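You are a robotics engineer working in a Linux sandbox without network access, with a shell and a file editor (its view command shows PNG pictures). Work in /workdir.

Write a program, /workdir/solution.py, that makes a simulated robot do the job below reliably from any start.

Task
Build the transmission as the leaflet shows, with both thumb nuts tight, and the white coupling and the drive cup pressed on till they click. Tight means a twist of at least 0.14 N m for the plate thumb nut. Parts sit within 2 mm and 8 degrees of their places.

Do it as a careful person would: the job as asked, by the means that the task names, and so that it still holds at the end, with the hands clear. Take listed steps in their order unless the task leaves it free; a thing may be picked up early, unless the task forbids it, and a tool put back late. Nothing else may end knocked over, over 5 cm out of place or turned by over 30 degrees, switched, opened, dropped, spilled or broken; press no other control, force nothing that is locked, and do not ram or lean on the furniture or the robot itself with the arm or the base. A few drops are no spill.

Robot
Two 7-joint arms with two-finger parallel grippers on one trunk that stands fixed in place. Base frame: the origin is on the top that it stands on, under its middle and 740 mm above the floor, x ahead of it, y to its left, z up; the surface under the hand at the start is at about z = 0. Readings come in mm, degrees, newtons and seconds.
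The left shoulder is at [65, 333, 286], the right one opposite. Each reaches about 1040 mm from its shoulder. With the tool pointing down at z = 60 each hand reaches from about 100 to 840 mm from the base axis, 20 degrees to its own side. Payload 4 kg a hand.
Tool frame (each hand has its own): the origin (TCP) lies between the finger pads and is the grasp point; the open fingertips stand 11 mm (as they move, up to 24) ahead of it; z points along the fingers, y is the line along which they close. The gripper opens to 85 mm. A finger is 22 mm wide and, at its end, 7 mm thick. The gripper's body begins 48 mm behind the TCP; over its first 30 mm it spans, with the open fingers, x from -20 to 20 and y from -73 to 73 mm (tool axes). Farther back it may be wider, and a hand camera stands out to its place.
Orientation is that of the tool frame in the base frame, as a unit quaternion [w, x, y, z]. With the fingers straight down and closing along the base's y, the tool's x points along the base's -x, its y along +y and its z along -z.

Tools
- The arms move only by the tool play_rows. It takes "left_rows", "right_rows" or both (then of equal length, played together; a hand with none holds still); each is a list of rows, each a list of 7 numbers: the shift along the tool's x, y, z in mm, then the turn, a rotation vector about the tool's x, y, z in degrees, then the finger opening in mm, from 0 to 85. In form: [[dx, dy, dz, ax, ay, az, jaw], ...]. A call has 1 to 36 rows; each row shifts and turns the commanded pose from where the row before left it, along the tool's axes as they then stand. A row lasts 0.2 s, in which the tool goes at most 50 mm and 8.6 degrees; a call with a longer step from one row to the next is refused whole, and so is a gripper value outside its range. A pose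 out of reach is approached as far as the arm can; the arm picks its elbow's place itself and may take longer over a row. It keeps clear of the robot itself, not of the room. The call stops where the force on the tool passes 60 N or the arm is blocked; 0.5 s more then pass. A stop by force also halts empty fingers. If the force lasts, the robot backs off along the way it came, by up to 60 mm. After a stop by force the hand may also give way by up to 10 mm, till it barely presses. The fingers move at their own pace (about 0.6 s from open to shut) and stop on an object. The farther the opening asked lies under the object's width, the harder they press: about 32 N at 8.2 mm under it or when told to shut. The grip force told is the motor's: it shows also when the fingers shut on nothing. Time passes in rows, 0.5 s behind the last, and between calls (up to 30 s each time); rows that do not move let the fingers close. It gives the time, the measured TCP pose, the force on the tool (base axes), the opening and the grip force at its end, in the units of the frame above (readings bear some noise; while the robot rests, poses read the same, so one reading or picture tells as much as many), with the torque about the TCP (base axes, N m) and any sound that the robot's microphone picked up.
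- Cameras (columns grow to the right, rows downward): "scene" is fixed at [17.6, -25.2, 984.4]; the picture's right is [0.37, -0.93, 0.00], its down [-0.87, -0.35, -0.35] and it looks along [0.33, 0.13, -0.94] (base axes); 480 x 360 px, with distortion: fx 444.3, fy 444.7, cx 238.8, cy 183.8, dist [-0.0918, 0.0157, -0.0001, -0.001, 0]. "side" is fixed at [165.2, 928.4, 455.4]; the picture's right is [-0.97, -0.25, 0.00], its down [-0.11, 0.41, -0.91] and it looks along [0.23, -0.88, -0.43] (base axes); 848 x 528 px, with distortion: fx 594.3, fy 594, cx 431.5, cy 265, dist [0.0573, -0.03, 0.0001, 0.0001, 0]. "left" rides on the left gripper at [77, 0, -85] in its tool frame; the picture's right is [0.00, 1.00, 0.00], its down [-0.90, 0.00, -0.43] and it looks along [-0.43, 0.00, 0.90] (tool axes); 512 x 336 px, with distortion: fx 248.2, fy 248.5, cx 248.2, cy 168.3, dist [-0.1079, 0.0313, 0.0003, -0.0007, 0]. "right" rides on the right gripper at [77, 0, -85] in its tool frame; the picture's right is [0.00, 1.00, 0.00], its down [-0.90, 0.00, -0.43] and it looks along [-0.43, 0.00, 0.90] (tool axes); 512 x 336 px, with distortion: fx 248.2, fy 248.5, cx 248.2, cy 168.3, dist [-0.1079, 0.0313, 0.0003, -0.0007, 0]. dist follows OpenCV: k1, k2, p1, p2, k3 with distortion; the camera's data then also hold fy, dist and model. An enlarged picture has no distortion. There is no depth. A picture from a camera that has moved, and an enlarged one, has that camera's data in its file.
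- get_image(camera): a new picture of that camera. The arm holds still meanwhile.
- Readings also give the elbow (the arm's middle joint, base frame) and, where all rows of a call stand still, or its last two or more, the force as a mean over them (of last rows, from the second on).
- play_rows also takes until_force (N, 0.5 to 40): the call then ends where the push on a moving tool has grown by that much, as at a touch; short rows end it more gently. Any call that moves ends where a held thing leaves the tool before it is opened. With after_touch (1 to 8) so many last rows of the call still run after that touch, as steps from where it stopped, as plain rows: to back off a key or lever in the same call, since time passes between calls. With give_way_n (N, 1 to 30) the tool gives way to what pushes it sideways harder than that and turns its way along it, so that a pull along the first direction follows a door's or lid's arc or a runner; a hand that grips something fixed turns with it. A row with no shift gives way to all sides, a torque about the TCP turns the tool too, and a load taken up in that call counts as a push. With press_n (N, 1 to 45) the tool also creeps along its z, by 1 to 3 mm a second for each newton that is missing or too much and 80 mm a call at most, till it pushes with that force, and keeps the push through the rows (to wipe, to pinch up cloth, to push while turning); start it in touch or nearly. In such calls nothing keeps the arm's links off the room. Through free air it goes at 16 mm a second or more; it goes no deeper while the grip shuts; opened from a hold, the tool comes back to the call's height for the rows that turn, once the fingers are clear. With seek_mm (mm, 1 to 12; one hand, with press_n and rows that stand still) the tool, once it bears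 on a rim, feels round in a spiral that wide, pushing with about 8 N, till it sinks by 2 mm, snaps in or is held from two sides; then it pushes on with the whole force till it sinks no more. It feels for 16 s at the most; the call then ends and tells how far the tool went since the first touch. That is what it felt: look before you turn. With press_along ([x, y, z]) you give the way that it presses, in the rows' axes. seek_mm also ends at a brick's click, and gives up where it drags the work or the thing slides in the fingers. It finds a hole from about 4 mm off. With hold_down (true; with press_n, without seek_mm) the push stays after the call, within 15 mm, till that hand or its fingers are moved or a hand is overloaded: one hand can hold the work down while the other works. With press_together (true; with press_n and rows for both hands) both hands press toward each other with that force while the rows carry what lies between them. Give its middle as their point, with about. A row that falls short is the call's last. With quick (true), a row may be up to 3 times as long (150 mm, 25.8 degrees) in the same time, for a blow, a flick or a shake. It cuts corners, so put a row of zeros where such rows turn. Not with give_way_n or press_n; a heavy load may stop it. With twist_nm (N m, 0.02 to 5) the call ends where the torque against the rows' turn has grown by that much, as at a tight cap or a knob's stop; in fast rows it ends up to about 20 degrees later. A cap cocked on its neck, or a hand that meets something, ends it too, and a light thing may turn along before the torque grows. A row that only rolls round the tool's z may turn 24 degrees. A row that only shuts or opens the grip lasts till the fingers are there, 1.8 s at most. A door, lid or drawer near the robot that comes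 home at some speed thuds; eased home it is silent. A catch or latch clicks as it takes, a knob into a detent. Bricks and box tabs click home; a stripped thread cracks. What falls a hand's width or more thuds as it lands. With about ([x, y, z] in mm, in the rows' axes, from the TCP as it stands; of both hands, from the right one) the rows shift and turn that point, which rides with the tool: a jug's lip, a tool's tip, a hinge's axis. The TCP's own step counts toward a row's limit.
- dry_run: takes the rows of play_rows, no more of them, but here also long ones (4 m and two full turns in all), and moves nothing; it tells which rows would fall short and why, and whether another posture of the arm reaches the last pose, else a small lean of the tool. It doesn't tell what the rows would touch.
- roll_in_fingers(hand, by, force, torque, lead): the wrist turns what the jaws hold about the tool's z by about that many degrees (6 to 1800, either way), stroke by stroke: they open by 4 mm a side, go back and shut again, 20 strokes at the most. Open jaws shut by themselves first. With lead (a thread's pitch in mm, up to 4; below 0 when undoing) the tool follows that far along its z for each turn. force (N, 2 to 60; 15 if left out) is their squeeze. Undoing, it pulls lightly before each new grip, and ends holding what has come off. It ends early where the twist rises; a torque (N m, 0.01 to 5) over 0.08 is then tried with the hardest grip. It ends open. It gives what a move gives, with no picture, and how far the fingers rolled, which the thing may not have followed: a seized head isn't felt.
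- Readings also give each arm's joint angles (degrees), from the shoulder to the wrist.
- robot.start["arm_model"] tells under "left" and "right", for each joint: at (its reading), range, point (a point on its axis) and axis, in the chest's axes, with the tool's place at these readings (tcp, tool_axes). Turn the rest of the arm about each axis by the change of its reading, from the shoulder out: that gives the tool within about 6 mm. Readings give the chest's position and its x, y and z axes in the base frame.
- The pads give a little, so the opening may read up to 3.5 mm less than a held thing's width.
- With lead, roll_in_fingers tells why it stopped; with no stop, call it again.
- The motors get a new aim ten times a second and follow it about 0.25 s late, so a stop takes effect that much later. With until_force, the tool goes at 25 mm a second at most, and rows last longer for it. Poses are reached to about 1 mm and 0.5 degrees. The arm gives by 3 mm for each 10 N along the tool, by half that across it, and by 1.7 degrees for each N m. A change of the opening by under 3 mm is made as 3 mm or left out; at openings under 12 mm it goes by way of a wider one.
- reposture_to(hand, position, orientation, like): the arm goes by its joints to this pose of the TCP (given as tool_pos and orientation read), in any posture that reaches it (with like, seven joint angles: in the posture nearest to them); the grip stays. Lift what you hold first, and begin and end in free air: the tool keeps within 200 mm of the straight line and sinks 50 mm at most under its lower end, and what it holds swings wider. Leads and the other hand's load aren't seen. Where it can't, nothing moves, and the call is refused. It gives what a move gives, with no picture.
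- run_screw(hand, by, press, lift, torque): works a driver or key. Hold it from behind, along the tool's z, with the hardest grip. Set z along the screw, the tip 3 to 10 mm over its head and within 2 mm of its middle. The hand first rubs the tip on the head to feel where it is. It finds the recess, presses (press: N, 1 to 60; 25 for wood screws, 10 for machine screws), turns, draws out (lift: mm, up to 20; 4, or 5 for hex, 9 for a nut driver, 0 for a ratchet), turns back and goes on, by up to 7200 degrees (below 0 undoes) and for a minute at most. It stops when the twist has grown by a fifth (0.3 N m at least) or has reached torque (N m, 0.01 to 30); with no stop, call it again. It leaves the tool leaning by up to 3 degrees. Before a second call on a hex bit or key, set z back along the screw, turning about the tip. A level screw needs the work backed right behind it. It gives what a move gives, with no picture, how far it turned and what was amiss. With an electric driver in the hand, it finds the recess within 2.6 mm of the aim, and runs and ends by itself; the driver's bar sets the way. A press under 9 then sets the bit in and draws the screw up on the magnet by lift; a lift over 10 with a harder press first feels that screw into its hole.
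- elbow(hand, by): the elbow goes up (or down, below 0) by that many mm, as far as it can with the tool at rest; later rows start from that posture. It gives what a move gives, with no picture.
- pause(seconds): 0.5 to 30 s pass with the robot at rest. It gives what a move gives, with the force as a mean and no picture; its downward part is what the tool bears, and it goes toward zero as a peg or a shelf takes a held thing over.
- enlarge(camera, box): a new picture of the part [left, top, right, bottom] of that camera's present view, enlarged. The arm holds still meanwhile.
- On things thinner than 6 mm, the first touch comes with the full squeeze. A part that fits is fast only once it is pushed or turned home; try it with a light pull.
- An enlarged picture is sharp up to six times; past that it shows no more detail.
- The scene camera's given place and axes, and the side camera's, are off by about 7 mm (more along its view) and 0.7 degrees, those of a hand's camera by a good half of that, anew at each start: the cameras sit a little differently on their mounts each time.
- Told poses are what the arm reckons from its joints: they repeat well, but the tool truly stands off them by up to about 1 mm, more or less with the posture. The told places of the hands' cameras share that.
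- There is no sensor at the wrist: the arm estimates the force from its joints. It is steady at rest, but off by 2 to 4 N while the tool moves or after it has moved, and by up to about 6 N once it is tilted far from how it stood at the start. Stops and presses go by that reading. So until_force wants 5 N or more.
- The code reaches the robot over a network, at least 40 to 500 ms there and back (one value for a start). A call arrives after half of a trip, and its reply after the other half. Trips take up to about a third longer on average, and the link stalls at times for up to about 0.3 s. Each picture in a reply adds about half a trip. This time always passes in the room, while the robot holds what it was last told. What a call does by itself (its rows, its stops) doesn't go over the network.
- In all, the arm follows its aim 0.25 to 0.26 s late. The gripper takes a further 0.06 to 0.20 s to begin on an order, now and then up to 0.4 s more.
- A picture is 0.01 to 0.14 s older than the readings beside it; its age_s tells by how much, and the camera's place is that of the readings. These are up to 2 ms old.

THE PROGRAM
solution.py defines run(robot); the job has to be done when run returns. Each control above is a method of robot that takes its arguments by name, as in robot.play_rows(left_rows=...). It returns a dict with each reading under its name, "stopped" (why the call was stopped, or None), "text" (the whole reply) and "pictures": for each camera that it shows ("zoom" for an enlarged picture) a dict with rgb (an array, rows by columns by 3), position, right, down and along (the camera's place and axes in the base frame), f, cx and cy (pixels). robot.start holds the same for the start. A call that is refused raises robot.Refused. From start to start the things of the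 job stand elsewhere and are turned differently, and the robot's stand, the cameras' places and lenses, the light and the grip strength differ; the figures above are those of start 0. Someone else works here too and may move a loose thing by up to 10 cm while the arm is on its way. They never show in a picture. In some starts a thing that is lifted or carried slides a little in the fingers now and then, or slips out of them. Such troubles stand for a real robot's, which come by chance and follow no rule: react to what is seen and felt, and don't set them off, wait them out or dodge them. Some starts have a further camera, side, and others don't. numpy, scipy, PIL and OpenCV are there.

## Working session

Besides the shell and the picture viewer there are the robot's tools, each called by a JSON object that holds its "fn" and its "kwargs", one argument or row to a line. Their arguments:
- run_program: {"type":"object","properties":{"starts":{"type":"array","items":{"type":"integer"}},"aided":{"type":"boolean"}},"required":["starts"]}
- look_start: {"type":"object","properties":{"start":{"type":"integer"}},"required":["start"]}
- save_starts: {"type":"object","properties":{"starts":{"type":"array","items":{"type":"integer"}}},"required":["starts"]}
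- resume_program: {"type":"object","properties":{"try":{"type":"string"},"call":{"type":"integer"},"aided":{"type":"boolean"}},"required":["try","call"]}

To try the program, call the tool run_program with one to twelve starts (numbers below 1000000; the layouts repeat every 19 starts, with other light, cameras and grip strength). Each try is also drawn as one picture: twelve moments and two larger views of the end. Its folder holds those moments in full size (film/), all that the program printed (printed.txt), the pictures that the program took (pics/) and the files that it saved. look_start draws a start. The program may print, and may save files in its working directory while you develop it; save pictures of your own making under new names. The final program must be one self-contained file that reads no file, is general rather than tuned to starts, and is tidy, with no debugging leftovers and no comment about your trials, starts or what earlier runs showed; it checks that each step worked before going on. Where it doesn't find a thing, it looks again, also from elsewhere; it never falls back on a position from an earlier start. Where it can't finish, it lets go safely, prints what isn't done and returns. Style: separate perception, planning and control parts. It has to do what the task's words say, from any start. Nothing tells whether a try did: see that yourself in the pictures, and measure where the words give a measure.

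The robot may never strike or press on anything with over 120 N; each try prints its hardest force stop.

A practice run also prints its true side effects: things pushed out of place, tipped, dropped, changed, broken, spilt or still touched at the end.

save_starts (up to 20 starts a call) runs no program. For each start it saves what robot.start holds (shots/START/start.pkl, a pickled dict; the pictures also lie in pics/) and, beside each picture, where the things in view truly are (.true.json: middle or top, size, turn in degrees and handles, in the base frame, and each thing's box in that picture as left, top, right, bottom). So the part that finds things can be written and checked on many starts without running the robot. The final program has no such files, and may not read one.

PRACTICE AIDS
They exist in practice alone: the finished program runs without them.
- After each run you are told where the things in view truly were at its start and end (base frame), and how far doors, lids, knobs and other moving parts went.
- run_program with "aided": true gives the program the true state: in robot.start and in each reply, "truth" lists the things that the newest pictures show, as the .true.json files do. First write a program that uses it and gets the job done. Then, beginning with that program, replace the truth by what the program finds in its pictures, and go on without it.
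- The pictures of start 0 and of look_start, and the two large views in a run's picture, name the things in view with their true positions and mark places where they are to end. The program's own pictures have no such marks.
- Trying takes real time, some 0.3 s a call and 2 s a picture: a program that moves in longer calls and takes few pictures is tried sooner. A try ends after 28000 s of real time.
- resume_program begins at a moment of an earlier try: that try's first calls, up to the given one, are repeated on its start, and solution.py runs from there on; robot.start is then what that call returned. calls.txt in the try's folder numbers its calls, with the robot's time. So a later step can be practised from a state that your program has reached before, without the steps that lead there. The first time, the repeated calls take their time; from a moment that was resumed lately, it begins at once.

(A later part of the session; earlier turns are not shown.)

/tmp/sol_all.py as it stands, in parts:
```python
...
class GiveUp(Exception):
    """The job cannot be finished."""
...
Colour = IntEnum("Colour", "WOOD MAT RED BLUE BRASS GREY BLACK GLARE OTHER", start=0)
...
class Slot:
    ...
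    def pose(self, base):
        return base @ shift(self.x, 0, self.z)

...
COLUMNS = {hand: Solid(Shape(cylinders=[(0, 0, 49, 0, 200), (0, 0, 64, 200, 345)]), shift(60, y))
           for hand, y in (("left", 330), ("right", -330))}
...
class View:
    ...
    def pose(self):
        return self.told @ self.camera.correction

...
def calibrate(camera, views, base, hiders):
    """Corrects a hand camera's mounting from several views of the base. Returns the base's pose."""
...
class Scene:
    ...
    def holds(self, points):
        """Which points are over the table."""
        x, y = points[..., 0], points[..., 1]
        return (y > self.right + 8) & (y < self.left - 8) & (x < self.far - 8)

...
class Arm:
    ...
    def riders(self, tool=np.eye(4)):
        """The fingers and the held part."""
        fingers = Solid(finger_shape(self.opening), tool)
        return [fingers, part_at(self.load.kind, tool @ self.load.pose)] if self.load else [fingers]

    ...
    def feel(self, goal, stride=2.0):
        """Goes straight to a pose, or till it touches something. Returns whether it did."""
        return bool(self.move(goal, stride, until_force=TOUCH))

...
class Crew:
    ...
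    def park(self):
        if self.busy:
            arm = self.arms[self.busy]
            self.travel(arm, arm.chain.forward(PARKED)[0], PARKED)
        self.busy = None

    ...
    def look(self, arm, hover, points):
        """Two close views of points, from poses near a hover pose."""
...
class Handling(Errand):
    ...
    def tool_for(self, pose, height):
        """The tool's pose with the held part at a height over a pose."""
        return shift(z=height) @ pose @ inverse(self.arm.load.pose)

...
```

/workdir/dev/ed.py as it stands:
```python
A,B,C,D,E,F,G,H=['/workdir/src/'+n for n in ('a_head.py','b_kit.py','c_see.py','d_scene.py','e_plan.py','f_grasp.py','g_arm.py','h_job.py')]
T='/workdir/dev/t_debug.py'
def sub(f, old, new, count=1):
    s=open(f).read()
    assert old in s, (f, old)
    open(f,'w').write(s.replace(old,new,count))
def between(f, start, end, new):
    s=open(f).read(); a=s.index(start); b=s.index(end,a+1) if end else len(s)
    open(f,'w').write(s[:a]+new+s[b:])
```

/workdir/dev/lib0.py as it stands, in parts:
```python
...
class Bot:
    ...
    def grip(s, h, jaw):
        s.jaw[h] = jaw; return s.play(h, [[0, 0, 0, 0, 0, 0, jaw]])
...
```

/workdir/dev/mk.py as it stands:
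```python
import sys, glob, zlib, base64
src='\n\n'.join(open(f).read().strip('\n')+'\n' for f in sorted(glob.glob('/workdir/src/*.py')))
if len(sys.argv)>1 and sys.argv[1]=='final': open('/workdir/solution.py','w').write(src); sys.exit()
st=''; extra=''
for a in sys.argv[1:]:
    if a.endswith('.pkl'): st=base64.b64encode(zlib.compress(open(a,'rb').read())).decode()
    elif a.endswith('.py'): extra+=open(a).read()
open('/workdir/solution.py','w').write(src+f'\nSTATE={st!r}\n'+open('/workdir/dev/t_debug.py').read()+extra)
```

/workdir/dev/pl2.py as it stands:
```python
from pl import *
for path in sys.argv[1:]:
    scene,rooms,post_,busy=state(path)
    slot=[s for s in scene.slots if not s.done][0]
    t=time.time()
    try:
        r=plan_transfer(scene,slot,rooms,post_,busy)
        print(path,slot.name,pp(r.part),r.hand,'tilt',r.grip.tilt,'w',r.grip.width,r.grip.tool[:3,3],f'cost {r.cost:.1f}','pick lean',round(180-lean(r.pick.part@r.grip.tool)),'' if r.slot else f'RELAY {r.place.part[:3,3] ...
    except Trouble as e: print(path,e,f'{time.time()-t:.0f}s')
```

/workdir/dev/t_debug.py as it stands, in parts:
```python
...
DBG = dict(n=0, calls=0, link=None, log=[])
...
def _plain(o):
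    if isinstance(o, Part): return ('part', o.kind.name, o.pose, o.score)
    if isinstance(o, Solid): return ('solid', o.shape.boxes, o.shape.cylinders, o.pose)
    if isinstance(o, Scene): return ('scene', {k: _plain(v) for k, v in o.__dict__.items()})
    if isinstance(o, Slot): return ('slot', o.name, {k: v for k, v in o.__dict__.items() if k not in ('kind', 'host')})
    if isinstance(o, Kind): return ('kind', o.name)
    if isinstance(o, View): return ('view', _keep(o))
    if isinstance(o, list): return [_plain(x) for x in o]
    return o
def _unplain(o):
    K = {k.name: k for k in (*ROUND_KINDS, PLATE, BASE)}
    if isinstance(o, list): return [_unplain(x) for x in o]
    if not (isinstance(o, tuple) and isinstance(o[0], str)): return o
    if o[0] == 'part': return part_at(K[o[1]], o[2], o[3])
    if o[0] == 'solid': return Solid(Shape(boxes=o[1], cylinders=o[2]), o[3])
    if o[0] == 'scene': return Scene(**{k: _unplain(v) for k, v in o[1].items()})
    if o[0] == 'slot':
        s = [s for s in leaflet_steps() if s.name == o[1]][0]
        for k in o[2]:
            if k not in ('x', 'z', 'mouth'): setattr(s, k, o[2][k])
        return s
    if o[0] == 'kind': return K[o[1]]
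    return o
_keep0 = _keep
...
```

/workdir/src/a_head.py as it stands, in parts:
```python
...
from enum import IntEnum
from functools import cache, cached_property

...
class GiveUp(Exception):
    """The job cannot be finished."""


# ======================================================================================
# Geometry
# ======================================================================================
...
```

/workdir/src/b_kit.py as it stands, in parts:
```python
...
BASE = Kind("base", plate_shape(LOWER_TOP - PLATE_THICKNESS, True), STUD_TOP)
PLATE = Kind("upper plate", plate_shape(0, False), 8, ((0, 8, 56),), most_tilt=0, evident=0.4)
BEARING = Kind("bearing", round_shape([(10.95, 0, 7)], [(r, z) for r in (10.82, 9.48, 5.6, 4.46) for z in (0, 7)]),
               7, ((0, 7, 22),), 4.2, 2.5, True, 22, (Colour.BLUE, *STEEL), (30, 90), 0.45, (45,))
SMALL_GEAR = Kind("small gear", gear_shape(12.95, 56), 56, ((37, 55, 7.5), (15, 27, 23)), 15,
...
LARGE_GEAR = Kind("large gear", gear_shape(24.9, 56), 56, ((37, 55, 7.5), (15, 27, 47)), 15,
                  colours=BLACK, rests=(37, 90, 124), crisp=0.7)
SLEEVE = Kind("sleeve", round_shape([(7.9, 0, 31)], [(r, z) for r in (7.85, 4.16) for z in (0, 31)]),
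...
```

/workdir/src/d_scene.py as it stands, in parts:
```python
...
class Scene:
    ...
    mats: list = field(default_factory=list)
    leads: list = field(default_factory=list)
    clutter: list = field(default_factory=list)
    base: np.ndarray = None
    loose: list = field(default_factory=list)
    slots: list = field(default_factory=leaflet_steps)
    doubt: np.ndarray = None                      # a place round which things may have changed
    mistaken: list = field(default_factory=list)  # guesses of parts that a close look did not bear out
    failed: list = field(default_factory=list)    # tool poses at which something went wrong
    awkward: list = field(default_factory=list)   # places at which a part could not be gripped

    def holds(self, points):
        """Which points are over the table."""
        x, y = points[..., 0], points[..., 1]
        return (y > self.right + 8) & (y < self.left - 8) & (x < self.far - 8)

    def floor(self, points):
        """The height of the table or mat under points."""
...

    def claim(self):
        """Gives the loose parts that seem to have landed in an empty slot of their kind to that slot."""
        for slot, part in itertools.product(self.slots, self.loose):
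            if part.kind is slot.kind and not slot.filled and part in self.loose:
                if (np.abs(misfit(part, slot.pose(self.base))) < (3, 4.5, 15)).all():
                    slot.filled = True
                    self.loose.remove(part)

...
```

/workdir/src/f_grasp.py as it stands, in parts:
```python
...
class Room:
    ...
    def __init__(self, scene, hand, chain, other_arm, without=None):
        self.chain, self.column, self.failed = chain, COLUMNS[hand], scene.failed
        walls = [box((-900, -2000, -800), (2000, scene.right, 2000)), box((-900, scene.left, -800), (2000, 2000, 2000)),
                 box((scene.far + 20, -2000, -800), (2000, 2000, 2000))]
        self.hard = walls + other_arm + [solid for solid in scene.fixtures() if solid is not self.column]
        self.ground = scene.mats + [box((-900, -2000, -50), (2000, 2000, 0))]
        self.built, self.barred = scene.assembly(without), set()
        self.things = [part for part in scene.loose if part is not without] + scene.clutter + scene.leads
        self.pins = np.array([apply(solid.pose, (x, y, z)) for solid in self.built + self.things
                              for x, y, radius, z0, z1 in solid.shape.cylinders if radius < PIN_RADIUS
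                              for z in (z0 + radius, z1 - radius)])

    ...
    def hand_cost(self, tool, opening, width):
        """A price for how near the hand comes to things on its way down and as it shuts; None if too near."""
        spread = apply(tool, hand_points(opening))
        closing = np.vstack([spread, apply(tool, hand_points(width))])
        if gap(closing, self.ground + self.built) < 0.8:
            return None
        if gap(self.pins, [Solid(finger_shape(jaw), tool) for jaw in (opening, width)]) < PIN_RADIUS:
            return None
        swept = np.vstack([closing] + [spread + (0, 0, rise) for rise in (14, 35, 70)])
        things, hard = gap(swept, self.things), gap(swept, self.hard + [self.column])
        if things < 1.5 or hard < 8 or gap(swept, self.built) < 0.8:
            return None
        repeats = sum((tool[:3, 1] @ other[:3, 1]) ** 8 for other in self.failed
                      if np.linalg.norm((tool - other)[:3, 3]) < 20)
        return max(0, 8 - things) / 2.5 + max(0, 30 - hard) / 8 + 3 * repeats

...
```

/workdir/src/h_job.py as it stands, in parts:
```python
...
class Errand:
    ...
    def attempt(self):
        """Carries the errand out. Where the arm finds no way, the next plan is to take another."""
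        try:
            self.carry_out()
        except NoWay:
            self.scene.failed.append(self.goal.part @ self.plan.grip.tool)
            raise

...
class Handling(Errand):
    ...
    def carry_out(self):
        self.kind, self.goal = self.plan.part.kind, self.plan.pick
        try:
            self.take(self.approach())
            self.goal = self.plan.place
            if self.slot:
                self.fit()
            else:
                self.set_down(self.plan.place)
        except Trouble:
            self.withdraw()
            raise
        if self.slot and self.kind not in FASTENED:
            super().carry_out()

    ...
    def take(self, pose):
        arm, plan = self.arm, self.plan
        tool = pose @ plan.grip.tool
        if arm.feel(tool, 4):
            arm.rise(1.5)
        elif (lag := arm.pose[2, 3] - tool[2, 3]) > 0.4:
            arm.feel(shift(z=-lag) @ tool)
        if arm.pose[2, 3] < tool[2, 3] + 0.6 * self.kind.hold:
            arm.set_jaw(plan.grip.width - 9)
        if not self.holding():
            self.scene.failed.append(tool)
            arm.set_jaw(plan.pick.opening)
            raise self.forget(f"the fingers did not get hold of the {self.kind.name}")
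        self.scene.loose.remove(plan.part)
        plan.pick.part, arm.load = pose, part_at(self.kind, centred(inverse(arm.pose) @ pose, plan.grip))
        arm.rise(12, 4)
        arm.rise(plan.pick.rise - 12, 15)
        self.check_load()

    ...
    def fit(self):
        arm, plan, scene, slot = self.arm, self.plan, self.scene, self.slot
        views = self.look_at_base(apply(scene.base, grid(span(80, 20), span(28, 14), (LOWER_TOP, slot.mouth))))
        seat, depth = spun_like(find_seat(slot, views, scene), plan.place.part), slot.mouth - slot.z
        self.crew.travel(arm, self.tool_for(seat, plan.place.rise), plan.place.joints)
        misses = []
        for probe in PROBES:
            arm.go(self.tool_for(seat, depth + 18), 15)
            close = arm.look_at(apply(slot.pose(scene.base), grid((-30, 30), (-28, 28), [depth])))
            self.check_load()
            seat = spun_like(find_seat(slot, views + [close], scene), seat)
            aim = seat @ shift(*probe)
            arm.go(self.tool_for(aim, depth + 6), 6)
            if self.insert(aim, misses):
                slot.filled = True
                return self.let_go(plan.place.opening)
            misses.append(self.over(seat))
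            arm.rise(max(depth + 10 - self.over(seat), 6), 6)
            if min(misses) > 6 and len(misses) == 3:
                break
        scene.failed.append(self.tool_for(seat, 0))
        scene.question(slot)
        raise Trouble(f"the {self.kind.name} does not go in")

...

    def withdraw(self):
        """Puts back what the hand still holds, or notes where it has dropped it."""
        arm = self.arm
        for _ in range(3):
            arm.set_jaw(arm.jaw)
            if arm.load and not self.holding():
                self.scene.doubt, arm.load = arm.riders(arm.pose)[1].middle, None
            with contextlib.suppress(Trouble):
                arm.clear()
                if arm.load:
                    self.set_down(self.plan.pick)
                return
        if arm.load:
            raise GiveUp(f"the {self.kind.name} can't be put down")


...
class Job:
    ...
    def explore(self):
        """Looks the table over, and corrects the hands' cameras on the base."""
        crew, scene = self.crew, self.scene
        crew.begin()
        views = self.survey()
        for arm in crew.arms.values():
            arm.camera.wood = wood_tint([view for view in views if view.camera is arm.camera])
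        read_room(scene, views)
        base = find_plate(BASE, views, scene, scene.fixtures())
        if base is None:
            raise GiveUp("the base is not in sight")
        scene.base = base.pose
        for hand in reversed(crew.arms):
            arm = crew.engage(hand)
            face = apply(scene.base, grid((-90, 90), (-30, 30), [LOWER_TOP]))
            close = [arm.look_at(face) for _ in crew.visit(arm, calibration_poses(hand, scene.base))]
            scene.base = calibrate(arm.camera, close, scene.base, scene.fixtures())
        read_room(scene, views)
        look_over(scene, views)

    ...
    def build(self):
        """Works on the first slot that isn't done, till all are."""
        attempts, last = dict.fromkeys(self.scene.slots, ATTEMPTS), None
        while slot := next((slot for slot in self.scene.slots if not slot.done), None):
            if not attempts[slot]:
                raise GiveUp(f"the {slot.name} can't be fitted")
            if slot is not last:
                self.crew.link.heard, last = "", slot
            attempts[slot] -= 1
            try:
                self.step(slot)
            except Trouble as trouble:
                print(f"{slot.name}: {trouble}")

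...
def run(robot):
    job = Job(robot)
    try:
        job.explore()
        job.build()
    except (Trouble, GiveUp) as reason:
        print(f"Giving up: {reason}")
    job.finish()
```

```bash
cd /workdir/dev; export OMP_NUM_THREADS=1 OPENBLAS_NUM_THREADS=1; python3 - <<'E'
from ed import *
sub(B,"4.2, 2.5, True, 22, (Colour.BLUE","4.2, 3.1, True, 5, (Colour.BLUE")
sub(B,"most_tilt=0, evident=0.4)","most_tilt=0, evident=0.52)")
sub(B,"rests=(37, 90, 124), crisp=0.7)","rests=(37, 90, 124), evident=0.19, crisp=0.7)")
sub(D,"""    failed: list = field(default_factory=list)    # tool poses at which something went wrong
""","""    failed: list = field(default_factory=list)    # hands, each with a tool pose at which something went wrong
""")
sub(D,"""    def claim(self):""",'''    def failures(self, hand, tool):
        """The tool poses near one at which something went wrong for a hand."""
        return [other for who, other in self.failed if who == hand and np.linalg.norm((tool - other)[:3, 3]) < 20]

    def claim(self):''')
sub(F,"self.chain, self.column, self.failed = chain, COLUMNS[hand], scene.failed","self.chain, self.column, self.failures = chain, COLUMNS[hand], partial(scene.failures, hand)")
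sub(F,"""        repeats = sum((tool[:3, 1] @ other[:3, 1]) ** 8 for other in self.failed
                      if np.linalg.norm((tool - other)[:3, 3]) < 20)
""","""        repeats = sum(0.4 + (tool[:3, 1] @ other[:3, 1]) ** 8 for other in self.failures(tool))
""")
sub(A,"from functools import cache, cached_property","from functools import cache, cached_property, partial")
sub(A,'''    """The job cannot be finished."""
''','''    """The job cannot be finished."""


SETBACKS = (Trouble, ValueError)  # the latter comes of a measurement that has nothing to go on
''')
sub(H,"self.scene.failed.append(self.goal.part @ self.plan.grip.tool)","self.scene.failed.append((self.arm.hand, self.goal.part @ self.plan.grip.tool))")
sub(H,"self.scene.failed.append(tool)","self.scene.failed.append((arm.hand, tool))")
sub(H,"scene.failed.append(self.tool_for(seat, 0))","scene.failed.append((arm.hand, self.tool_for(seat, 0)))")
sub(H,"""        arm, plan = self.arm, self.plan
        tool = pose @ plan.grip.tool
        if arm.feel(tool, 4):""","""        \"\"\"Grips the part, a little deeper where that has failed before, and lifts it.\"\"\"
        arm, plan = self.arm, self.plan
        tool = pose @ plan.grip.tool
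        tool[2, 3] -= 0.8 * min(len(self.scene.failures(arm.hand, tool)), 2)
        if arm.feel(tool, 4):""")
sub(H,"""        except Trouble:
            self.withdraw()""","""        except SETBACKS:
            self.withdraw()""")
sub(H,"""                self.scene.doubt, arm.load = arm.riders(arm.pose)[1].middle, None
            with contextlib.suppress(Trouble):""","""                self.lose(arm.riders(arm.pose)[1].middle)
            with contextlib.suppress(*SETBACKS):""")
sub(H,'''    def withdraw(self):
        """Puts back what the hand still holds, or notes where it has dropped it."""''','''    def lose(self, place):
        """Notes where the part has dropped. If that was right over its slot, the slot is the first place to look."""
        self.arm.load = None
        if self.slot and math.dist(place[:2], self.slot.pose(self.scene.base)[:2, 3]) < 6:
            self.slot.filled = True
        else:
            self.scene.doubt = place

    def withdraw(self):
        """Takes the hand clear, and puts back what it still holds."""''')
sub(H,"""            scene.base = calibrate(""","""            if len(close) < 3:
                raise GiveUp(f"the {hand} hand can't get a good look at the base")
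            scene.base = calibrate(""")
sub(H,"except Trouble as trouble:","except SETBACKS as trouble:")
sub(H,"""        with contextlib.suppress(Trouble):
            self.crew.park()""","""        with contextlib.suppress(*SETBACKS):
            self.crew.park()""")
sub(H,"except (Trouble, GiveUp) as reason:","except (*SETBACKS, GiveUp) as reason:")
sub(T,"""    except Trouble as e:
        DBG.setdefault""","""    except SETBACKS as e:
        if isinstance(e, ValueError): import traceback; traceback.print_exc(file=sys.stdout)
        DBG.setdefault""")
sub(T,"    if isinstance(o, list): return [_plain(x) for x in o]\n","    if isinstance(o, list): return [_plain(x) for x in o]\n")
sub(T,"    if o[0] == 'kind': return K[o[1]]\n","    if o[0] == 'kind': return K[o[1]]\n")
E
cat > /tmp/fixstate.py <<'E'
E
python3 pl2.py 021_start108/state0371 020_start56/state$(ls ../runs/020_start56/ | grep state | sed -n 13p | tr -dc 0-9) 020_start57/state$(ls ../runs/020_start57/ | grep state | sed -n 13p | tr -dc 0-9)
```

```text
021_start108/state0371 upper idler bearing bearing [243.7 375.8  17.2] L0 s0.72 right tilt 5 w 22 [ 2.1   0.   26.79] cost 2.1 pick lean 5  1s
020_start56/state0452 upper motor bearing bearing [243.6  42.2   3.2] L0 s0.49 left tilt 0 w 22 [-0.    0.   26.88] cost 1.0 pick lean 0  1s
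020_start57/state0418 sleeve at the motor end sleeve [206.  228.4  22.6] L0 s0.62 right tilt 0 w 15.5 [-0.    0.   41.27] cost 0.0 pick lean 0  1s
```

```bash
cd /workdir; python3 dev/mk.py && python3 -m pyflakes solution.py 2>/dev/null | head; python3 -c "
import ast;ast.parse(open('solution.py').read())"; grep -c "FORCED" solution.py
```

```text
0
```

{"fn": "run_program", "kwargs": {
  "starts": [112,113,114,115,116,117,118,119,120,121,122,123]
}}

```text
start 112: the program ran to its end; ended at 1118 s after 598 calls; force stops 0; side effects: none; picture: runs/028_start112/film.png
truly, at the start (base frame, mm): transmission base middle [334.0, -8.0, 35.0], turned -80.0 degrees; sealed bearing middle [296.0, 275.0, 18.0], turned -90.0 degrees; sealed bearing middle [296.0, 219.0, 18.0], turned -90.0 degrees; sealed bearing middle [296.0, 163.0, 18.0], turned -90.0 degrees; sealed bearing middle [244.0, 275.0, 18.0], turned -90.0 degrees; sealed bearing middle [244.0, 219.0, 18.0], turned -90.0 degrees; sealed bearing middle [244.0, 163.0, 18.0], turned -90.0 degrees; small gear middle [524.0, 353.0, 28.0], turned 135.0 degrees; idler gear middle [438.0, 143.0, 31.0], turned 87.0 degrees; large gear middle [314.0, 349.0, 28.0], turned 93.0 degrees; pillar sleeve middle [189.0, -47.0, 16.0], turned 56.0 degrees; pillar sleeve middle [444.0, -107.0, 16.0], turned -149.0 degrees; upper plate middle [398.0, -251.0, 19.0], turned -90.0 degrees; plate thumb nut middle [242.0, -53.0, 7.0], turned 24.0 degrees; plate thumb nut middle [34.0, -161.0, 7.0], turned -23.0 degrees; motor coupling middle [231.0, -314.0, 15.0], turned -57.0 degrees
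truly, at the end (base frame, mm): transmission base middle [334.0, -8.0, 35.0], turned -80.0 degrees; sealed bearing middle [332.0, 3.0, 24.0], turned -90.0 degrees; sealed bearing middle [339.0, -37.0, 24.0], turned -101.0 degrees; sealed bearing middle [327.0, 30.0, 24.0], turned -44.0 degrees; sealed bearing middle [327.0, 30.0, 62.0], turned -89.0 degrees; sealed bearing middle [331.0, 3.0, 62.0], turned -90.0 degrees; sealed bearing middle [340.0, -37.0, 62.0], turned -118.0 degrees; small gear middle [327.0, 30.0, 46.0], turned 92.0 degrees; idler gear middle [331.0, 3.0, 42.0], turned 57.0 degrees; large gear middle [340.0, -37.0, 46.0], turned 32.0 degrees; pillar sleeve middle [321.0, 65.0, 39.0], turned 83.0 degrees; pillar sleeve middle [347.0, -81.0, 39.0], turned -163.0 degrees; upper plate middle [334.0, -8.0, 59.0], turned -80.0 degrees; plate thumb nut middle [321.0, 65.0, 69.0], turned -144.0 degrees; plate thumb nut middle [347.0, -81.0, 69.0], turned -146.0 degrees; motor coupling middle [327.0, 30.0, 74.0], turned -27.0 degrees
                                                                                                                                                                                                                                                                                                                                                                                                                                                                                                                                                                                                                                                                                                                                                                                                                                                                                                                                                                                                                                                                                                                                                                                                                                                                                                                                                                                      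                                                                                                                                                                                                                                                                                                                                                                                                                                                                                                                                                                                                                                                                                                                                                                                                                                                                                                                                                                                                                                                                                                                                                                                        
TROUBLES 0 [] cpu 91

start 113: the program ran to its end; ended at 1301 s after 601 calls; force stops 0; side effects: none; picture: runs/028_start113/film.png
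truly, at the start (base frame, mm): transmission base middle [299.0, 33.0, 35.0], turned -89.0 degrees; sealed bearing middle [246.0, 325.0, 18.0], turned -90.0 degrees; sealed bearing middle [246.0, 269.0, 18.0], turned -90.0 degrees; sealed bearing middle [246.0, 213.0, 18.0], turned -90.0 degrees; sealed bearing middle [194.0, 325.0, 18.0], turned -90.0 degrees; sealed bearing middle [194.0, 269.0, 18.0], turned -90.0 degrees; sealed bearing middle [194.0, 213.0, 18.0], turned -90.0 degrees; small gear middle [339.0, 384.0, 28.0], turned -23.0 degrees; idler gear middle [163.0, 142.0, 24.0], turned -175.0 degrees; large gear middle [177.0, 72.0, 28.0], turned -61.0 degrees; pillar sleeve middle [344.0, 260.0, 23.0], turned -8.0 degrees; pillar sleeve middle [442.0, 298.0, 16.0], turned 17.0 degrees; upper plate middle [348.0, -201.0, 19.0], turned -90.0 degrees; plate thumb nut middle [224.0, -316.0, 7.0], turned -154.0 degrees; plate thumb nut middle [177.0, -168.0, 14.0], turned -72.0 degrees; motor coupling middle [174.0, -285.0, 15.0], turned 179.0 degrees
truly, at the end (base frame, mm): transmission base middle [299.0, 33.0, 35.0], turned -89.0 degrees; sealed bearing middle [299.0, 72.0, 24.0], turned -105.0 degrees; sealed bearing middle [299.0, 72.0, 62.0], turned -99.0 degrees; sealed bearing middle [300.0, 45.0, 24.0], turned -105.0 degrees; sealed bearing middle [299.0, 4.0, 62.0], turned -119.0 degrees; sealed bearing middle [299.0, 45.0, 62.0], turned -164.0 degrees; sealed bearing middle [299.0, 5.0, 24.0], turned -105.0 degrees; small gear middle [299.0, 71.0, 46.0], turned -8.0 degrees; idler gear middle [299.0, 45.0, 42.0], turned 170.0 degrees; large gear middle [299.0, 4.0, 46.0], turned -76.0 degrees; pillar sleeve middle [299.0, 107.0, 39.0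], turned -8.0 degrees; pillar sleeve middle [300.0, -41.0, 39.0], turned -13.0 degrees; upper plate middle [299.0, 33.0, 59.0], turned -89.0 degrees; plate thumb nut middle [298.0, 107.0, 69.0], turned 69.0 degrees; plate thumb nut middle [300.0, -41.0, 69.0], turned 124.0 degrees; motor coupling middle [299.0, 71.0, 74.0], turned -123.0 degrees
                                                                                                                                                                                                                                                                                                                                                                                                                                                                                                                                                                                                                                                                                                                                                                                                                                                                                                                                                                                                                                                                                                                                                                                                                                                                                                                                                                                                                                                                                                                                                                                                                                                                                                                                                                                                                                                                                                                                                                                                                                                                                                                                   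                                                                                                                                                                                                                                                                                                                                                                                                                                           
TROUBLES 0 [] cpu 91

start 114: the program ran to its end; ended at 1721 s after 747 calls; force stops 0; side effects: none; picture: runs/028_start114/film.png
truly, at the start (base frame, mm): transmission base middle [336.0, 82.0, 35.0], turned -87.0 degrees; sealed bearing middle [296.0, 375.0, 18.0], turned -90.0 degrees; sealed bearing middle [296.0, 319.0, 18.0], turned -90.0 degrees; sealed bearing middle [296.0, 263.0, 18.0], turned -90.0 degrees; sealed bearing middle [244.0, 375.0, 18.0], turned -90.0 degrees; sealed bearing middle [244.0, 319.0, 18.0], turned -90.0 degrees; sealed bearing middle [244.0, 263.0, 18.0], turned -90.0 degrees; small gear middle [530.0, 352.0, 28.0], turned -75.0 degrees; idler gear middle [178.0, 469.0, 24.0], turned 87.0 degrees; large gear middle [376.0, 227.0, 35.0], turned -164.0 degrees; pillar sleeve middle [205.0, 227.0, 23.0], turned 164.0 degrees; pillar sleeve middle [105.0, 228.0, 16.0], turned 18.0 degrees; upper plate middle [398.0, -151.0, 19.0], turned -90.0 degrees; plate thumb nut middle [205.0, -18.0, 7.0], turned 27.0 degrees; plate thumb nut middle [184.0, 85.0, 7.0], turned -22.0 degrees; motor coupling middle [242.0, 47.0, 8.0], turned 118.0 degrees
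truly, at the end (base frame, mm): transmission base middle [336.0, 82.0, 35.0], turned -87.0 degrees; sealed bearing middle [337.0, 54.0, 62.0], turned -149.0 degrees; sealed bearing middle [336.0, 53.0, 24.0], turned -105.0 degrees; sealed bearing middle [335.0, 94.0, 24.0], turned -103.0 degrees; sealed bearing middle [335.0, 94.0, 62.0], turned -105.0 degrees; sealed bearing middle [334.0, 122.0, 62.0], turned -102.0 degrees; sealed bearing middle [334.0, 121.0, 24.0], turned -105.0 degrees; small gear middle [334.0, 122.0, 46.0], turned -102.0 degrees; idler gear middle [335.0, 94.0, 42.0], turned -66.0 degrees; large gear middle [337.0, 54.0, 46.0], turned 165.0 degrees; pillar sleeve middle [332.0, 156.0, 39.0], turned 148.0 degrees; pillar sleeve middle [338.0, 9.0, 39.0], turned -12.0 degrees; upper plate middle [336.0, 83.0, 59.0], turned -88.0 degrees; plate thumb nut middle [339.0, 8.0, 69.0], turned -173.0 degrees; plate thumb nut middle [332.0, 156.0, 69.0], turned -164.0 degrees; motor coupling middle [334.0, 122.0, 74.0], turned 123.0 degrees
                                                                                                                                                                                                                                                                                                                                                                                                                                                                                                                                                                                                                                                                                                                                                                                                                                                                                                                                                                                                                                                                                                                                                                                                                                                                                                                                                                            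                                                                                                                                                                                                                                                                                                                                                                                                                                                                                                                                                                                                                                                                                       
TROUBLES 6 ['158:lower axle bearing:the bearing has slipped out of the fingers', '208:idler gear:the left arm was stopped: stopped (left hand): the held thing left the', '230:idler gear:the idler gear lies otherwise than it seemed', '479:thumb nut at the motor end:the left arm was stopped: stopped in row 5 (left hand): the held thing', '501:thumb nut at the motor end:the thumb nut lies otherwise than it seemed', '648:drive cup:the right arm was stopped: stopped in row 6 (right hand): the held thi'] cpu 254

start 115: the program ran to its end; ended at 1146 s after 609 calls; force stops 0; side effects: none; picture: runs/028_start115/film.png
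truly, at the start (base frame, mm): transmission base middle [361.0, 41.0, 35.0], turned -82.0 degrees; sealed bearing middle [284.0, 319.0, 18.0], turned -91.0 degrees; sealed bearing middle [283.0, 263.0, 18.0], turned -91.0 degrees; sealed bearing middle [281.0, 207.0, 18.0], turned -91.0 degrees; sealed bearing middle [232.0, 320.0, 18.0], turned -91.0 degrees; sealed bearing middle [231.0, 265.0, 18.0], turned -91.0 degrees; sealed bearing middle [229.0, 209.0, 18.0], turned -91.0 degrees; small gear middle [259.0, 413.0, 28.0], turned -150.0 degrees; idler gear middle [168.0, 386.0, 24.0], turned 119.0 degrees; large gear middle [463.0, 358.0, 24.0], turned -168.0 degrees; pillar sleeve middle [237.0, 143.0, 8.0], turned -179.0 degrees; pillar sleeve middle [238.0, -34.0, 16.0], turned -88.0 degrees; upper plate middle [398.0, -201.0, 19.0], turned -90.0 degrees; plate thumb nut middle [190.0, 59.0, 7.0], turned -26.0 degrees; plate thumb nut middle [446.0, -82.0, 7.0], turned 80.0 degrees; motor coupling middle [244.0, -224.0, 15.0], turned 125.0 degrees
truly, at the end (base frame, mm): transmission base middle [361.0, 41.0, 35.0], turned -82.0 degrees; sealed bearing middle [355.0, 79.0, 24.0], turned -106.0 degrees; sealed bearing middle [365.0, 12.0, 24.0], turned -106.0 degrees; sealed bearing middle [365.0, 12.0, 62.0], turned -105.0 degrees; sealed bearing middle [359.0, 52.0, 24.0], turned -92.0 degrees; sealed bearing middle [359.0, 52.0, 62.0], turned -92.0 degrees; sealed bearing middle [355.0, 79.0, 62.0], turned -97.0 degrees; small gear middle [355.0, 79.0, 46.0], turned -164.0 degrees; idler gear middle [359.0, 52.0, 42.0], turned 74.0 degrees; large gear middle [365.0, 12.0, 46.0], turned 101.0 degrees; pillar sleeve middle [371.0, -33.0, 39.0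], turned -117.0 degrees; pillar sleeve middle [350.0, 114.0, 39.0], turned -57.0 degrees; upper plate middle [361.0, 41.0, 59.0], turned -82.0 degrees; plate thumb nut middle [350.0, 114.0, 69.0], turned 157.0 degrees; plate thumb nut middle [372.0, -33.0, 69.0], turned -88.0 degrees; motor coupling middle [355.0, 79.0, 74.0], turned 154.0 degrees
                                                                                                                                                                                                                                                                                                                                                                                                                                                                                                                                                                                                                                                                                                                                                                                                                                                                                                                                                                                                                                                                                                                                                                                                                                                                                                                                                                                                                                                                                                                                                                                                                                                                                                                                                                                                                                                                                                                                                                                                                                                                                                                                 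                                                                                                                                                                                                                                                                                                                                                                               
TROUBLES 1 ['228:large gear:the large gear lies otherwise than it seemed'] cpu 117

start 116: the program ran to its end; ended at 1086 s after 443 calls; force stops 0; side effects: none; picture: runs/028_start116/film.png
truly, at the start (base frame, mm): transmission base middle [284.0, 24.0, 35.0], turned -99.0 degrees; sealed bearing middle [246.0, 325.0, 18.0], turned -90.0 degrees; sealed bearing middle [246.0, 269.0, 18.0], turned -90.0 degrees; sealed bearing middle [246.0, 213.0, 18.0], turned -90.0 degrees; sealed bearing middle [194.0, 325.0, 18.0], turned -90.0 degrees; sealed bearing middle [194.0, 269.0, 18.0], turned -90.0 degrees; sealed bearing middle [194.0, 213.0, 18.0], turned -90.0 degrees; small gear middle [233.0, 398.0, 28.0], turned 37.0 degrees; idler gear middle [466.0, 284.0, 24.0], turned 146.0 degrees; large gear middle [67.0, 173.0, 28.0], turned 155.0 degrees; pillar sleeve middle [137.0, 137.0, 16.0], turned -19.0 degrees; pillar sleeve middle [306.0, 358.0, 23.0], turned 95.0 degrees; upper plate middle [348.0, -201.0, 19.0], turned -90.0 degrees; plate thumb nut middle [187.0, -60.0, 7.0], turned 127.0 degrees; plate thumb nut middle [174.0, -261.0, 14.0], turned 14.0 degrees; motor coupling middle [397.0, -11.0, 8.0], turned -34.0 degrees
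truly, at the end (base frame, mm): transmission base middle [284.0, 24.0, 35.0], turned -99.0 degrees; sealed bearing middle [290.0, 63.0, 24.0], turned -104.0 degrees; sealed bearing middle [279.0, -4.0, 24.0], turned -105.0 degrees; sealed bearing middle [246.0, 213.0, 18.0], turned -90.0 degrees; sealed bearing middle [194.0, 325.0, 18.0], turned -90.0 degrees; sealed bearing middle [194.0, 269.0, 18.0], turned -90.0 degrees; sealed bearing middle [285.0, 35.0, 24.0], turned -105.0 degrees; small gear middle [290.0, 63.0, 46.0], turned 22.0 degrees; idler gear middle [466.0, 284.0, 24.0], turned 146.0 degrees; large gear middle [67.0, 173.0, 28.0], turned 155.0 degrees; pillar sleeve middle [137.0, 137.0, 16.0], turned -19.0 degrees; pillar sleeve middle [306.0, 358.0, 23.0], turned 95.0 degrees; upper plate middle [348.0, -201.0, 19.0], turned -90.0 degrees; plate thumb nut middle [187.0, -60.0, 7.0], turned 127.0 degrees; plate thumb nut middle [174.0, -261.0, 14.0], turned 14.0 degrees; motor coupling middle [397.0, -11.0, 8.0], turned -34.0 degrees
                                                                                                                                                                                                                                                                                                                                                                                                                                                                                                                                                                                                                                                                                                                                                                                                                                                                                                                                                                                                                                                                                                                                                                                                                                                                                                                                                                               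                                                                                                                                                                                                                                                                                                                                                                                                                                                                                                                                                                                                                                                                                                                                                               
TROUBLES 16 ["186:idler gear:the idler gear can't be gripped where it seems to lie", '204:idler gear:the idler gear is out of reach', '221:idler gear:the idler gear is out of reach', '238:idler gear:the idler gear is out of reach', '255:idler gear:the idler gear is out of reach', '272:idler gear:the idler gear is out of reach', '289:idler gear:the idler gear is out of reach', '306:idler gear:the idler gear is out of reach'] cpu 5311

start 117: the program ran to its end; ended at 1477 s after 732 calls; force stops 0; side effects: none; picture: runs/028_start117/film.png
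truly, at the start (base frame, mm): transmission base middle [304.0, 121.0, 35.0], turned -86.0 degrees; sealed bearing middle [219.0, 408.0, 18.0], turned -89.0 degrees; sealed bearing middle [219.0, 352.0, 18.0], turned -89.0 degrees; sealed bearing middle [220.0, 296.0, 18.0], turned -89.0 degrees; sealed bearing middle [167.0, 407.0, 18.0], turned -89.0 degrees; sealed bearing middle [168.0, 351.0, 18.0], turned -89.0 degrees; sealed bearing middle [168.0, 295.0, 18.0], turned -89.0 degrees; small gear middle [129.0, 275.0, 35.0], turned -55.0 degrees; idler gear middle [312.0, 430.0, 31.0], turned -34.0 degrees; large gear middle [269.0, 491.0, 28.0], turned -10.0 degrees; pillar sleeve middle [395.0, 150.0, 16.0], turned 175.0 degrees; pillar sleeve middle [236.0, 234.0, 8.0], turned -178.0 degrees; upper plate middle [348.0, -101.0, 19.0], turned -90.0 degrees; plate thumb nut middle [263.0, -37.0, 14.0], turned -102.0 degrees; plate thumb nut middle [162.0, -191.0, 14.0], turned -146.0 degrees; motor coupling middle [223.0, 212.0, 8.0], turned 100.0 degrees
truly, at the end (base frame, mm): transmission base middle [304.0, 121.0, 35.0], turned -87.0 degrees; sealed bearing middle [305.0, 93.0, 24.0], turned -74.0 degrees; sealed bearing middle [303.0, 132.0, 24.0], turned -91.0 degrees; sealed bearing middle [301.0, 160.0, 24.0], turned -92.0 degrees; sealed bearing middle [306.0, 92.0, 62.0], turned -102.0 degrees; sealed bearing middle [303.0, 132.0, 62.0], turned -164.0 degrees; sealed bearing middle [301.0, 161.0, 62.0], turned -102.0 degrees; small gear middle [301.0, 161.0, 46.0], turned -99.0 degrees; idler gear middle [303.0, 132.0, 42.0], turned -65.0 degrees; large gear middle [305.0, 93.0, 46.0], turned -85.0 degrees; pillar sleeve middle [299.0, 195.0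, 39.0], turned -125.0 degrees; pillar sleeve middle [308.0, 47.0, 39.0], turned -138.0 degrees; upper plate middle [304.0, 122.0, 59.0], turned -87.0 degrees; plate thumb nut middle [300.0, 195.0, 69.0], turned 106.0 degrees; plate thumb nut middle [308.0, 47.0, 69.0], turned 79.0 degrees; motor coupling middle [301.0, 161.0, 74.0], turned 86.0 degrees
                                                                                                                                                                                                                                                                                                                                                                                                                                                                                                                                                                                                                                                                                                                                                                                                                                                                                                                                                                                                                                                                                                                                                                                                                                                                                                                                                                                                                                                                                                                                                                                                                                                                                                                                                                                                                                                                                                                                                                                                                                                                                                                            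                                                                                                                                                                                                                                                                                                                                                                         
TROUBLES 1 ["362:upper plate:the upper plate can't be gripped where it seems to lie"] cpu 340

start 118: the program ran to its end; ended at 1225 s after 602 calls; force stops 0; side effects: none; picture: runs/028_start118/film.png
truly, at the start (base frame, mm): transmission base middle [283.0, 25.0, 35.0], turned -97.0 degrees; sealed bearing middle [246.0, 325.0, 18.0], turned -90.0 degrees; sealed bearing middle [246.0, 269.0, 18.0], turned -90.0 degrees; sealed bearing middle [246.0, 213.0, 18.0], turned -90.0 degrees; sealed bearing middle [194.0, 325.0, 18.0], turned -90.0 degrees; sealed bearing middle [194.0, 269.0, 18.0], turned -90.0 degrees; sealed bearing middle [194.0, 213.0, 18.0], turned -90.0 degrees; small gear middle [155.0, 77.0, 28.0], turned -36.0 degrees; idler gear middle [195.0, 419.0, 24.0], turned -93.0 degrees; large gear middle [333.0, 237.0, 35.0], turned 96.0 degrees; pillar sleeve middle [118.0, 123.0, 16.0], turned 43.0 degrees; pillar sleeve middle [507.0, 298.0, 16.0], turned 128.0 degrees; upper plate middle [348.0, -201.0, 19.0], turned -90.0 degrees; plate thumb nut middle [225.0, -292.0, 14.0], turned -27.0 degrees; plate thumb nut middle [236.0, -230.0, 14.0], turned 178.0 degrees; motor coupling middle [380.0, -36.0, 8.0], turned -107.0 degrees
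truly, at the end (base frame, mm): transmission base middle [282.0, 25.0, 35.0], turned -98.0 degrees; sealed bearing middle [287.0, 64.0, 24.0], turned -108.0 degrees; sealed bearing middle [279.0, -4.0, 24.0], turned -105.0 degrees; sealed bearing middle [283.0, 36.0, 62.0], turned -165.0 degrees; sealed bearing middle [279.0, -4.0, 62.0], turned -119.0 degrees; sealed bearing middle [287.0, 64.0, 62.0], turned -111.0 degrees; sealed bearing middle [283.0, 36.0, 24.0], turned -108.0 degrees; small gear middle [287.0, 64.0, 46.0], turned -51.0 degrees; idler gear middle [284.0, 36.0, 42.0], turned -109.0 degrees; large gear middle [279.0, -4.0, 46.0], turned 80.0 degrees; pillar sleeve middle [292.0, 99.0, 39.0], turned 14.0 degrees; pillar sleeve middle [272.0, -48.0, 39.0], turned 97.0 degrees; upper plate middle [282.0, 25.0, 59.0], turned -98.0 degrees; plate thumb nut middle [273.0, -48.0, 69.0], turned -178.0 degrees; plate thumb nut middle [292.0, 99.0, 69.0], turned 36.0 degrees; motor coupling middle [287.0, 64.0, 74.0], turned -114.0 degrees
                                                                                                                                                                                                                                                                                                                                                                                                                                                                                                                                                                                                                                                                                                                                                                                                                                                                                                                                                                                                                                                                                                                                                                                                                                                                                                                                                                                  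                                                                                                                                                                                                                                                                                                                                                                                                                                                                                                                                                                                                                                                                                                                                                                                                                                                                                                                                                                                                                                                                                                                                                                                           
TROUBLES 0 [] cpu 100

start 119: the program ran to its end; ended at 1944 s after 850 calls; force stops 0; side effects: none; picture: runs/028_start119/film.png
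truly, at the start (base frame, mm): transmission base middle [320.0, -11.0, 35.0], turned -87.0 degrees; sealed bearing middle [277.0, 277.0, 18.0], turned -87.0 degrees; sealed bearing middle [280.0, 221.0, 18.0], turned -87.0 degrees; sealed bearing middle [283.0, 165.0, 18.0], turned -87.0 degrees; sealed bearing middle [225.0, 275.0, 18.0], turned -87.0 degrees; sealed bearing middle [228.0, 219.0, 18.0], turned -87.0 degrees; sealed bearing middle [231.0, 163.0, 18.0], turned -87.0 degrees; small gear middle [138.0, 287.0, 11.0], turned -87.0 degrees; idler gear middle [403.0, 320.0, 31.0], turned 97.0 degrees; large gear middle [198.0, -86.0, 28.0], turned -44.0 degrees; pillar sleeve middle [493.0, 308.0, 16.0], turned 83.0 degrees; pillar sleeve middle [203.0, 24.0, 16.0], turned -48.0 degrees; upper plate middle [398.0, -251.0, 19.0], turned -90.0 degrees; plate thumb nut middle [434.0, 33.0, 7.0], turned 152.0 degrees; plate thumb nut middle [241.0, -309.0, 14.0], turned 70.0 degrees; motor coupling middle [99.0, -261.0, 8.0], turned -21.0 degrees
truly, at the end (base frame, mm): transmission base middle [320.0, -12.0, 35.0], turned -87.0 degrees; sealed bearing middle [318.0, 27.0, 24.0], turned -102.0 degrees; sealed bearing middle [322.0, -41.0, 24.0], turned -104.0 degrees; sealed bearing middle [321.0, -41.0, 62.0], turned -118.0 degrees; sealed bearing middle [318.0, 27.0, 62.0], turned -102.0 degrees; sealed bearing middle [319.0, -1.0, 24.0], turned -104.0 degrees; sealed bearing middle [319.0, -1.0, 62.0], turned -105.0 degrees; small gear middle [318.0, 27.0, 46.0], turned 96.0 degrees; idler gear middle [319.0, -1.0, 42.0], turned 66.0 degrees; large gear middle [322.0, -41.0, 46.0], turned -32.0 degrees; pillar sleeve middle [324.0, -86.0, 39.0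], turned -96.0 degrees; pillar sleeve middle [317.0, 62.0, 39.0], turned -33.0 degrees; upper plate middle [320.0, -11.0, 59.0], turned -87.0 degrees; plate thumb nut middle [316.0, 62.0, 69.0], turned 8.0 degrees; plate thumb nut middle [324.0, -86.0, 69.0], turned -81.0 degrees; motor coupling middle [318.0, 27.0, 74.0], turned -32.0 degrees
                                                                                                                                                                                                                                                                                                                                                                                                                                                                                                                                                                                                                                                                                                                                                                                                                                                                                                                                                                                                                                                                                                                                                                                                                                                                                                                                                                                                                                                                                                                                                                                                                                                                                                                                                                                                                                                                                                                                                                                                                 
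TROUBLES 6 ['233:idler gear:the idler gear has been moved', '303:large gear:the left arm was stopped: stopped (left hand): the held thing left the', '370:sleeve at the motor end:the left arm was stopped: stopped (left hand): the held thing left the', '439:sleeve at the axle end:the left arm was stopped: stopped (left hand): the held thing left the', '593:upper axle bearing:the right arm was stopped: stopped in row 5 (right hand): the held thi', '653:thumb nut at the motor end:the right arm was stopped: stopped (right hand): the held thing left t'] cpu 331

start 120: the program ran to its end; ended at 1295 s after 610 calls; force stops 0; side effects: none; picture: runs/028_start120/film.png
truly, at the start (base frame, mm): transmission base middle [316.0, 43.0, 35.0], turned -82.0 degrees; sealed bearing middle [296.0, 325.0, 18.0], turned -90.0 degrees; sealed bearing middle [296.0, 269.0, 18.0], turned -90.0 degrees; sealed bearing middle [296.0, 213.0, 18.0], turned -90.0 degrees; sealed bearing middle [244.0, 325.0, 18.0], turned -90.0 degrees; sealed bearing middle [244.0, 269.0, 18.0], turned -90.0 degrees; sealed bearing middle [244.0, 213.0, 18.0], turned -90.0 degrees; small gear middle [98.0, 213.0, 28.0], turned -15.0 degrees; idler gear middle [521.0, 329.0, 24.0], turned 58.0 degrees; large gear middle [189.0, 2.0, 28.0], turned -19.0 degrees; pillar sleeve middle [383.0, 345.0, 23.0], turned 16.0 degrees; pillar sleeve middle [227.0, 99.0, 16.0], turned -179.0 degrees; upper plate middle [398.0, -201.0, 19.0], turned -90.0 degrees; plate thumb nut middle [520.0, -203.0, 7.0], turned 70.0 degrees; plate thumb nut middle [135.0, -74.0, 7.0], turned -59.0 degrees; motor coupling middle [415.0, -34.0, 8.0], turned -179.0 degrees
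truly, at the end (base frame, mm): transmission base middle [316.0, 43.0, 35.0], turned -82.0 degrees; sealed bearing middle [310.0, 82.0, 24.0], turned -105.0 degrees; sealed bearing middle [314.0, 54.0, 24.0], turned -90.0 degrees; sealed bearing middle [310.0, 82.0, 62.0], turned -97.0 degrees; sealed bearing middle [320.0, 15.0, 24.0], turned -104.0 degrees; sealed bearing middle [314.0, 54.0, 62.0], turned -76.0 degrees; sealed bearing middle [320.0, 15.0, 62.0], turned -103.0 degrees; idler gear middle [314.0, 54.0, 42.0], turned 14.0 degrees; pillar sleeve middle [305.0, 117.0, 39.0], turned -29.0 degrees; pillar sleeve middle [326.0, -30.0, 39.0], turned -164.0 degrees; upper plate middle [316.0, 43.0, 59.0], turned -82.0 degrees; plate thumb nut middle [326.0, -30.0, 69.0], turned -73.0 degrees; plate thumb nut middle [305.0, 117.0, 69.0], turned -176.0 degrees; motor coupling middle [310.0, 82.0, 74.0], turned -179.0 degrees; drive cup middle [320.0, 15.0, 78.0], turned -73.0 degrees
                                                                                                                                                                                                                                                                                                                                                                                                                                                                                                                                                                                                                                                                                                                                                                                                                                                                                                                                                                                                                                                                                                                                                                                                                                                                                                                                                                                                                                              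                                                                                                                                                                                                                                                                                                                                                                                                                                                                                                                                                                                                                                                                                                                                                                                                                                                                                                                                                                                                                                                                                                                               
TROUBLES 0 [] cpu 110

start 121: the program ran to its end; ended at 1126 s after 604 calls; force stops 0; side effects: none; picture: runs/028_start121/film.png
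truly, at the start (base frame, mm): transmission base middle [284.0, -80.0, 35.0], turned -90.0 degrees; sealed bearing middle [246.0, 225.0, 18.0], turned -90.0 degrees; sealed bearing middle [246.0, 169.0, 18.0], turned -90.0 degrees; sealed bearing middle [246.0, 113.0, 18.0], turned -90.0 degrees; sealed bearing middle [194.0, 225.0, 18.0], turned -90.0 degrees; sealed bearing middle [194.0, 169.0, 18.0], turned -90.0 degrees; sealed bearing middle [194.0, 113.0, 18.0], turned -90.0 degrees; small gear middle [431.0, 176.0, 28.0], turned -42.0 degrees; idler gear middle [186.0, 3.0, 24.0], turned -135.0 degrees; large gear middle [102.0, 100.0, 28.0], turned 33.0 degrees; pillar sleeve middle [363.0, 92.0, 23.0], turned -75.0 degrees; pillar sleeve middle [62.0, 233.0, 16.0], turned 103.0 degrees; upper plate middle [348.0, -301.0, 19.0], turned -90.0 degrees; plate thumb nut middle [185.0, -153.0, 7.0], turned -38.0 degrees; plate thumb nut middle [396.0, -121.0, 7.0], turned 12.0 degrees; motor coupling middle [103.0, -222.0, 8.0], turned -16.0 degrees
truly, at the end (base frame, mm): transmission base middle [284.0, -80.0, 35.0], turned -90.0 degrees; sealed bearing middle [285.0, -68.0, 24.0], turned -105.0 degrees; sealed bearing middle [284.0, -41.0, 62.0], turned -102.0 degrees; sealed bearing middle [285.0, -40.0, 24.0], turned -44.0 degrees; sealed bearing middle [285.0, -109.0, 24.0], turned -119.0 degrees; sealed bearing middle [285.0, -109.0, 62.0], turned -123.0 degrees; sealed bearing middle [284.0, -68.0, 62.0], turned -120.0 degrees; small gear middle [284.0, -41.0, 46.0], turned -40.0 degrees; idler gear middle [284.0, -68.0, 42.0], turned -150.0 degrees; large gear middle [285.0, -109.0, 46.0], turned -12.0 degrees; pillar sleeve middle [285.0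, -6.0, 39.0], turned -69.0 degrees; upper plate middle [284.0, -79.0, 59.0], turned -90.0 degrees; plate thumb nut middle [284.0, -6.0, 69.0], turned 171.0 degrees; plate thumb nut middle [285.0, -154.0, 69.0], turned -159.0 degrees; motor coupling middle [284.0, -41.0, 74.0], turned 27.0 degrees; drive cup middle [285.0, -109.0, 78.0], turned -83.0 degrees
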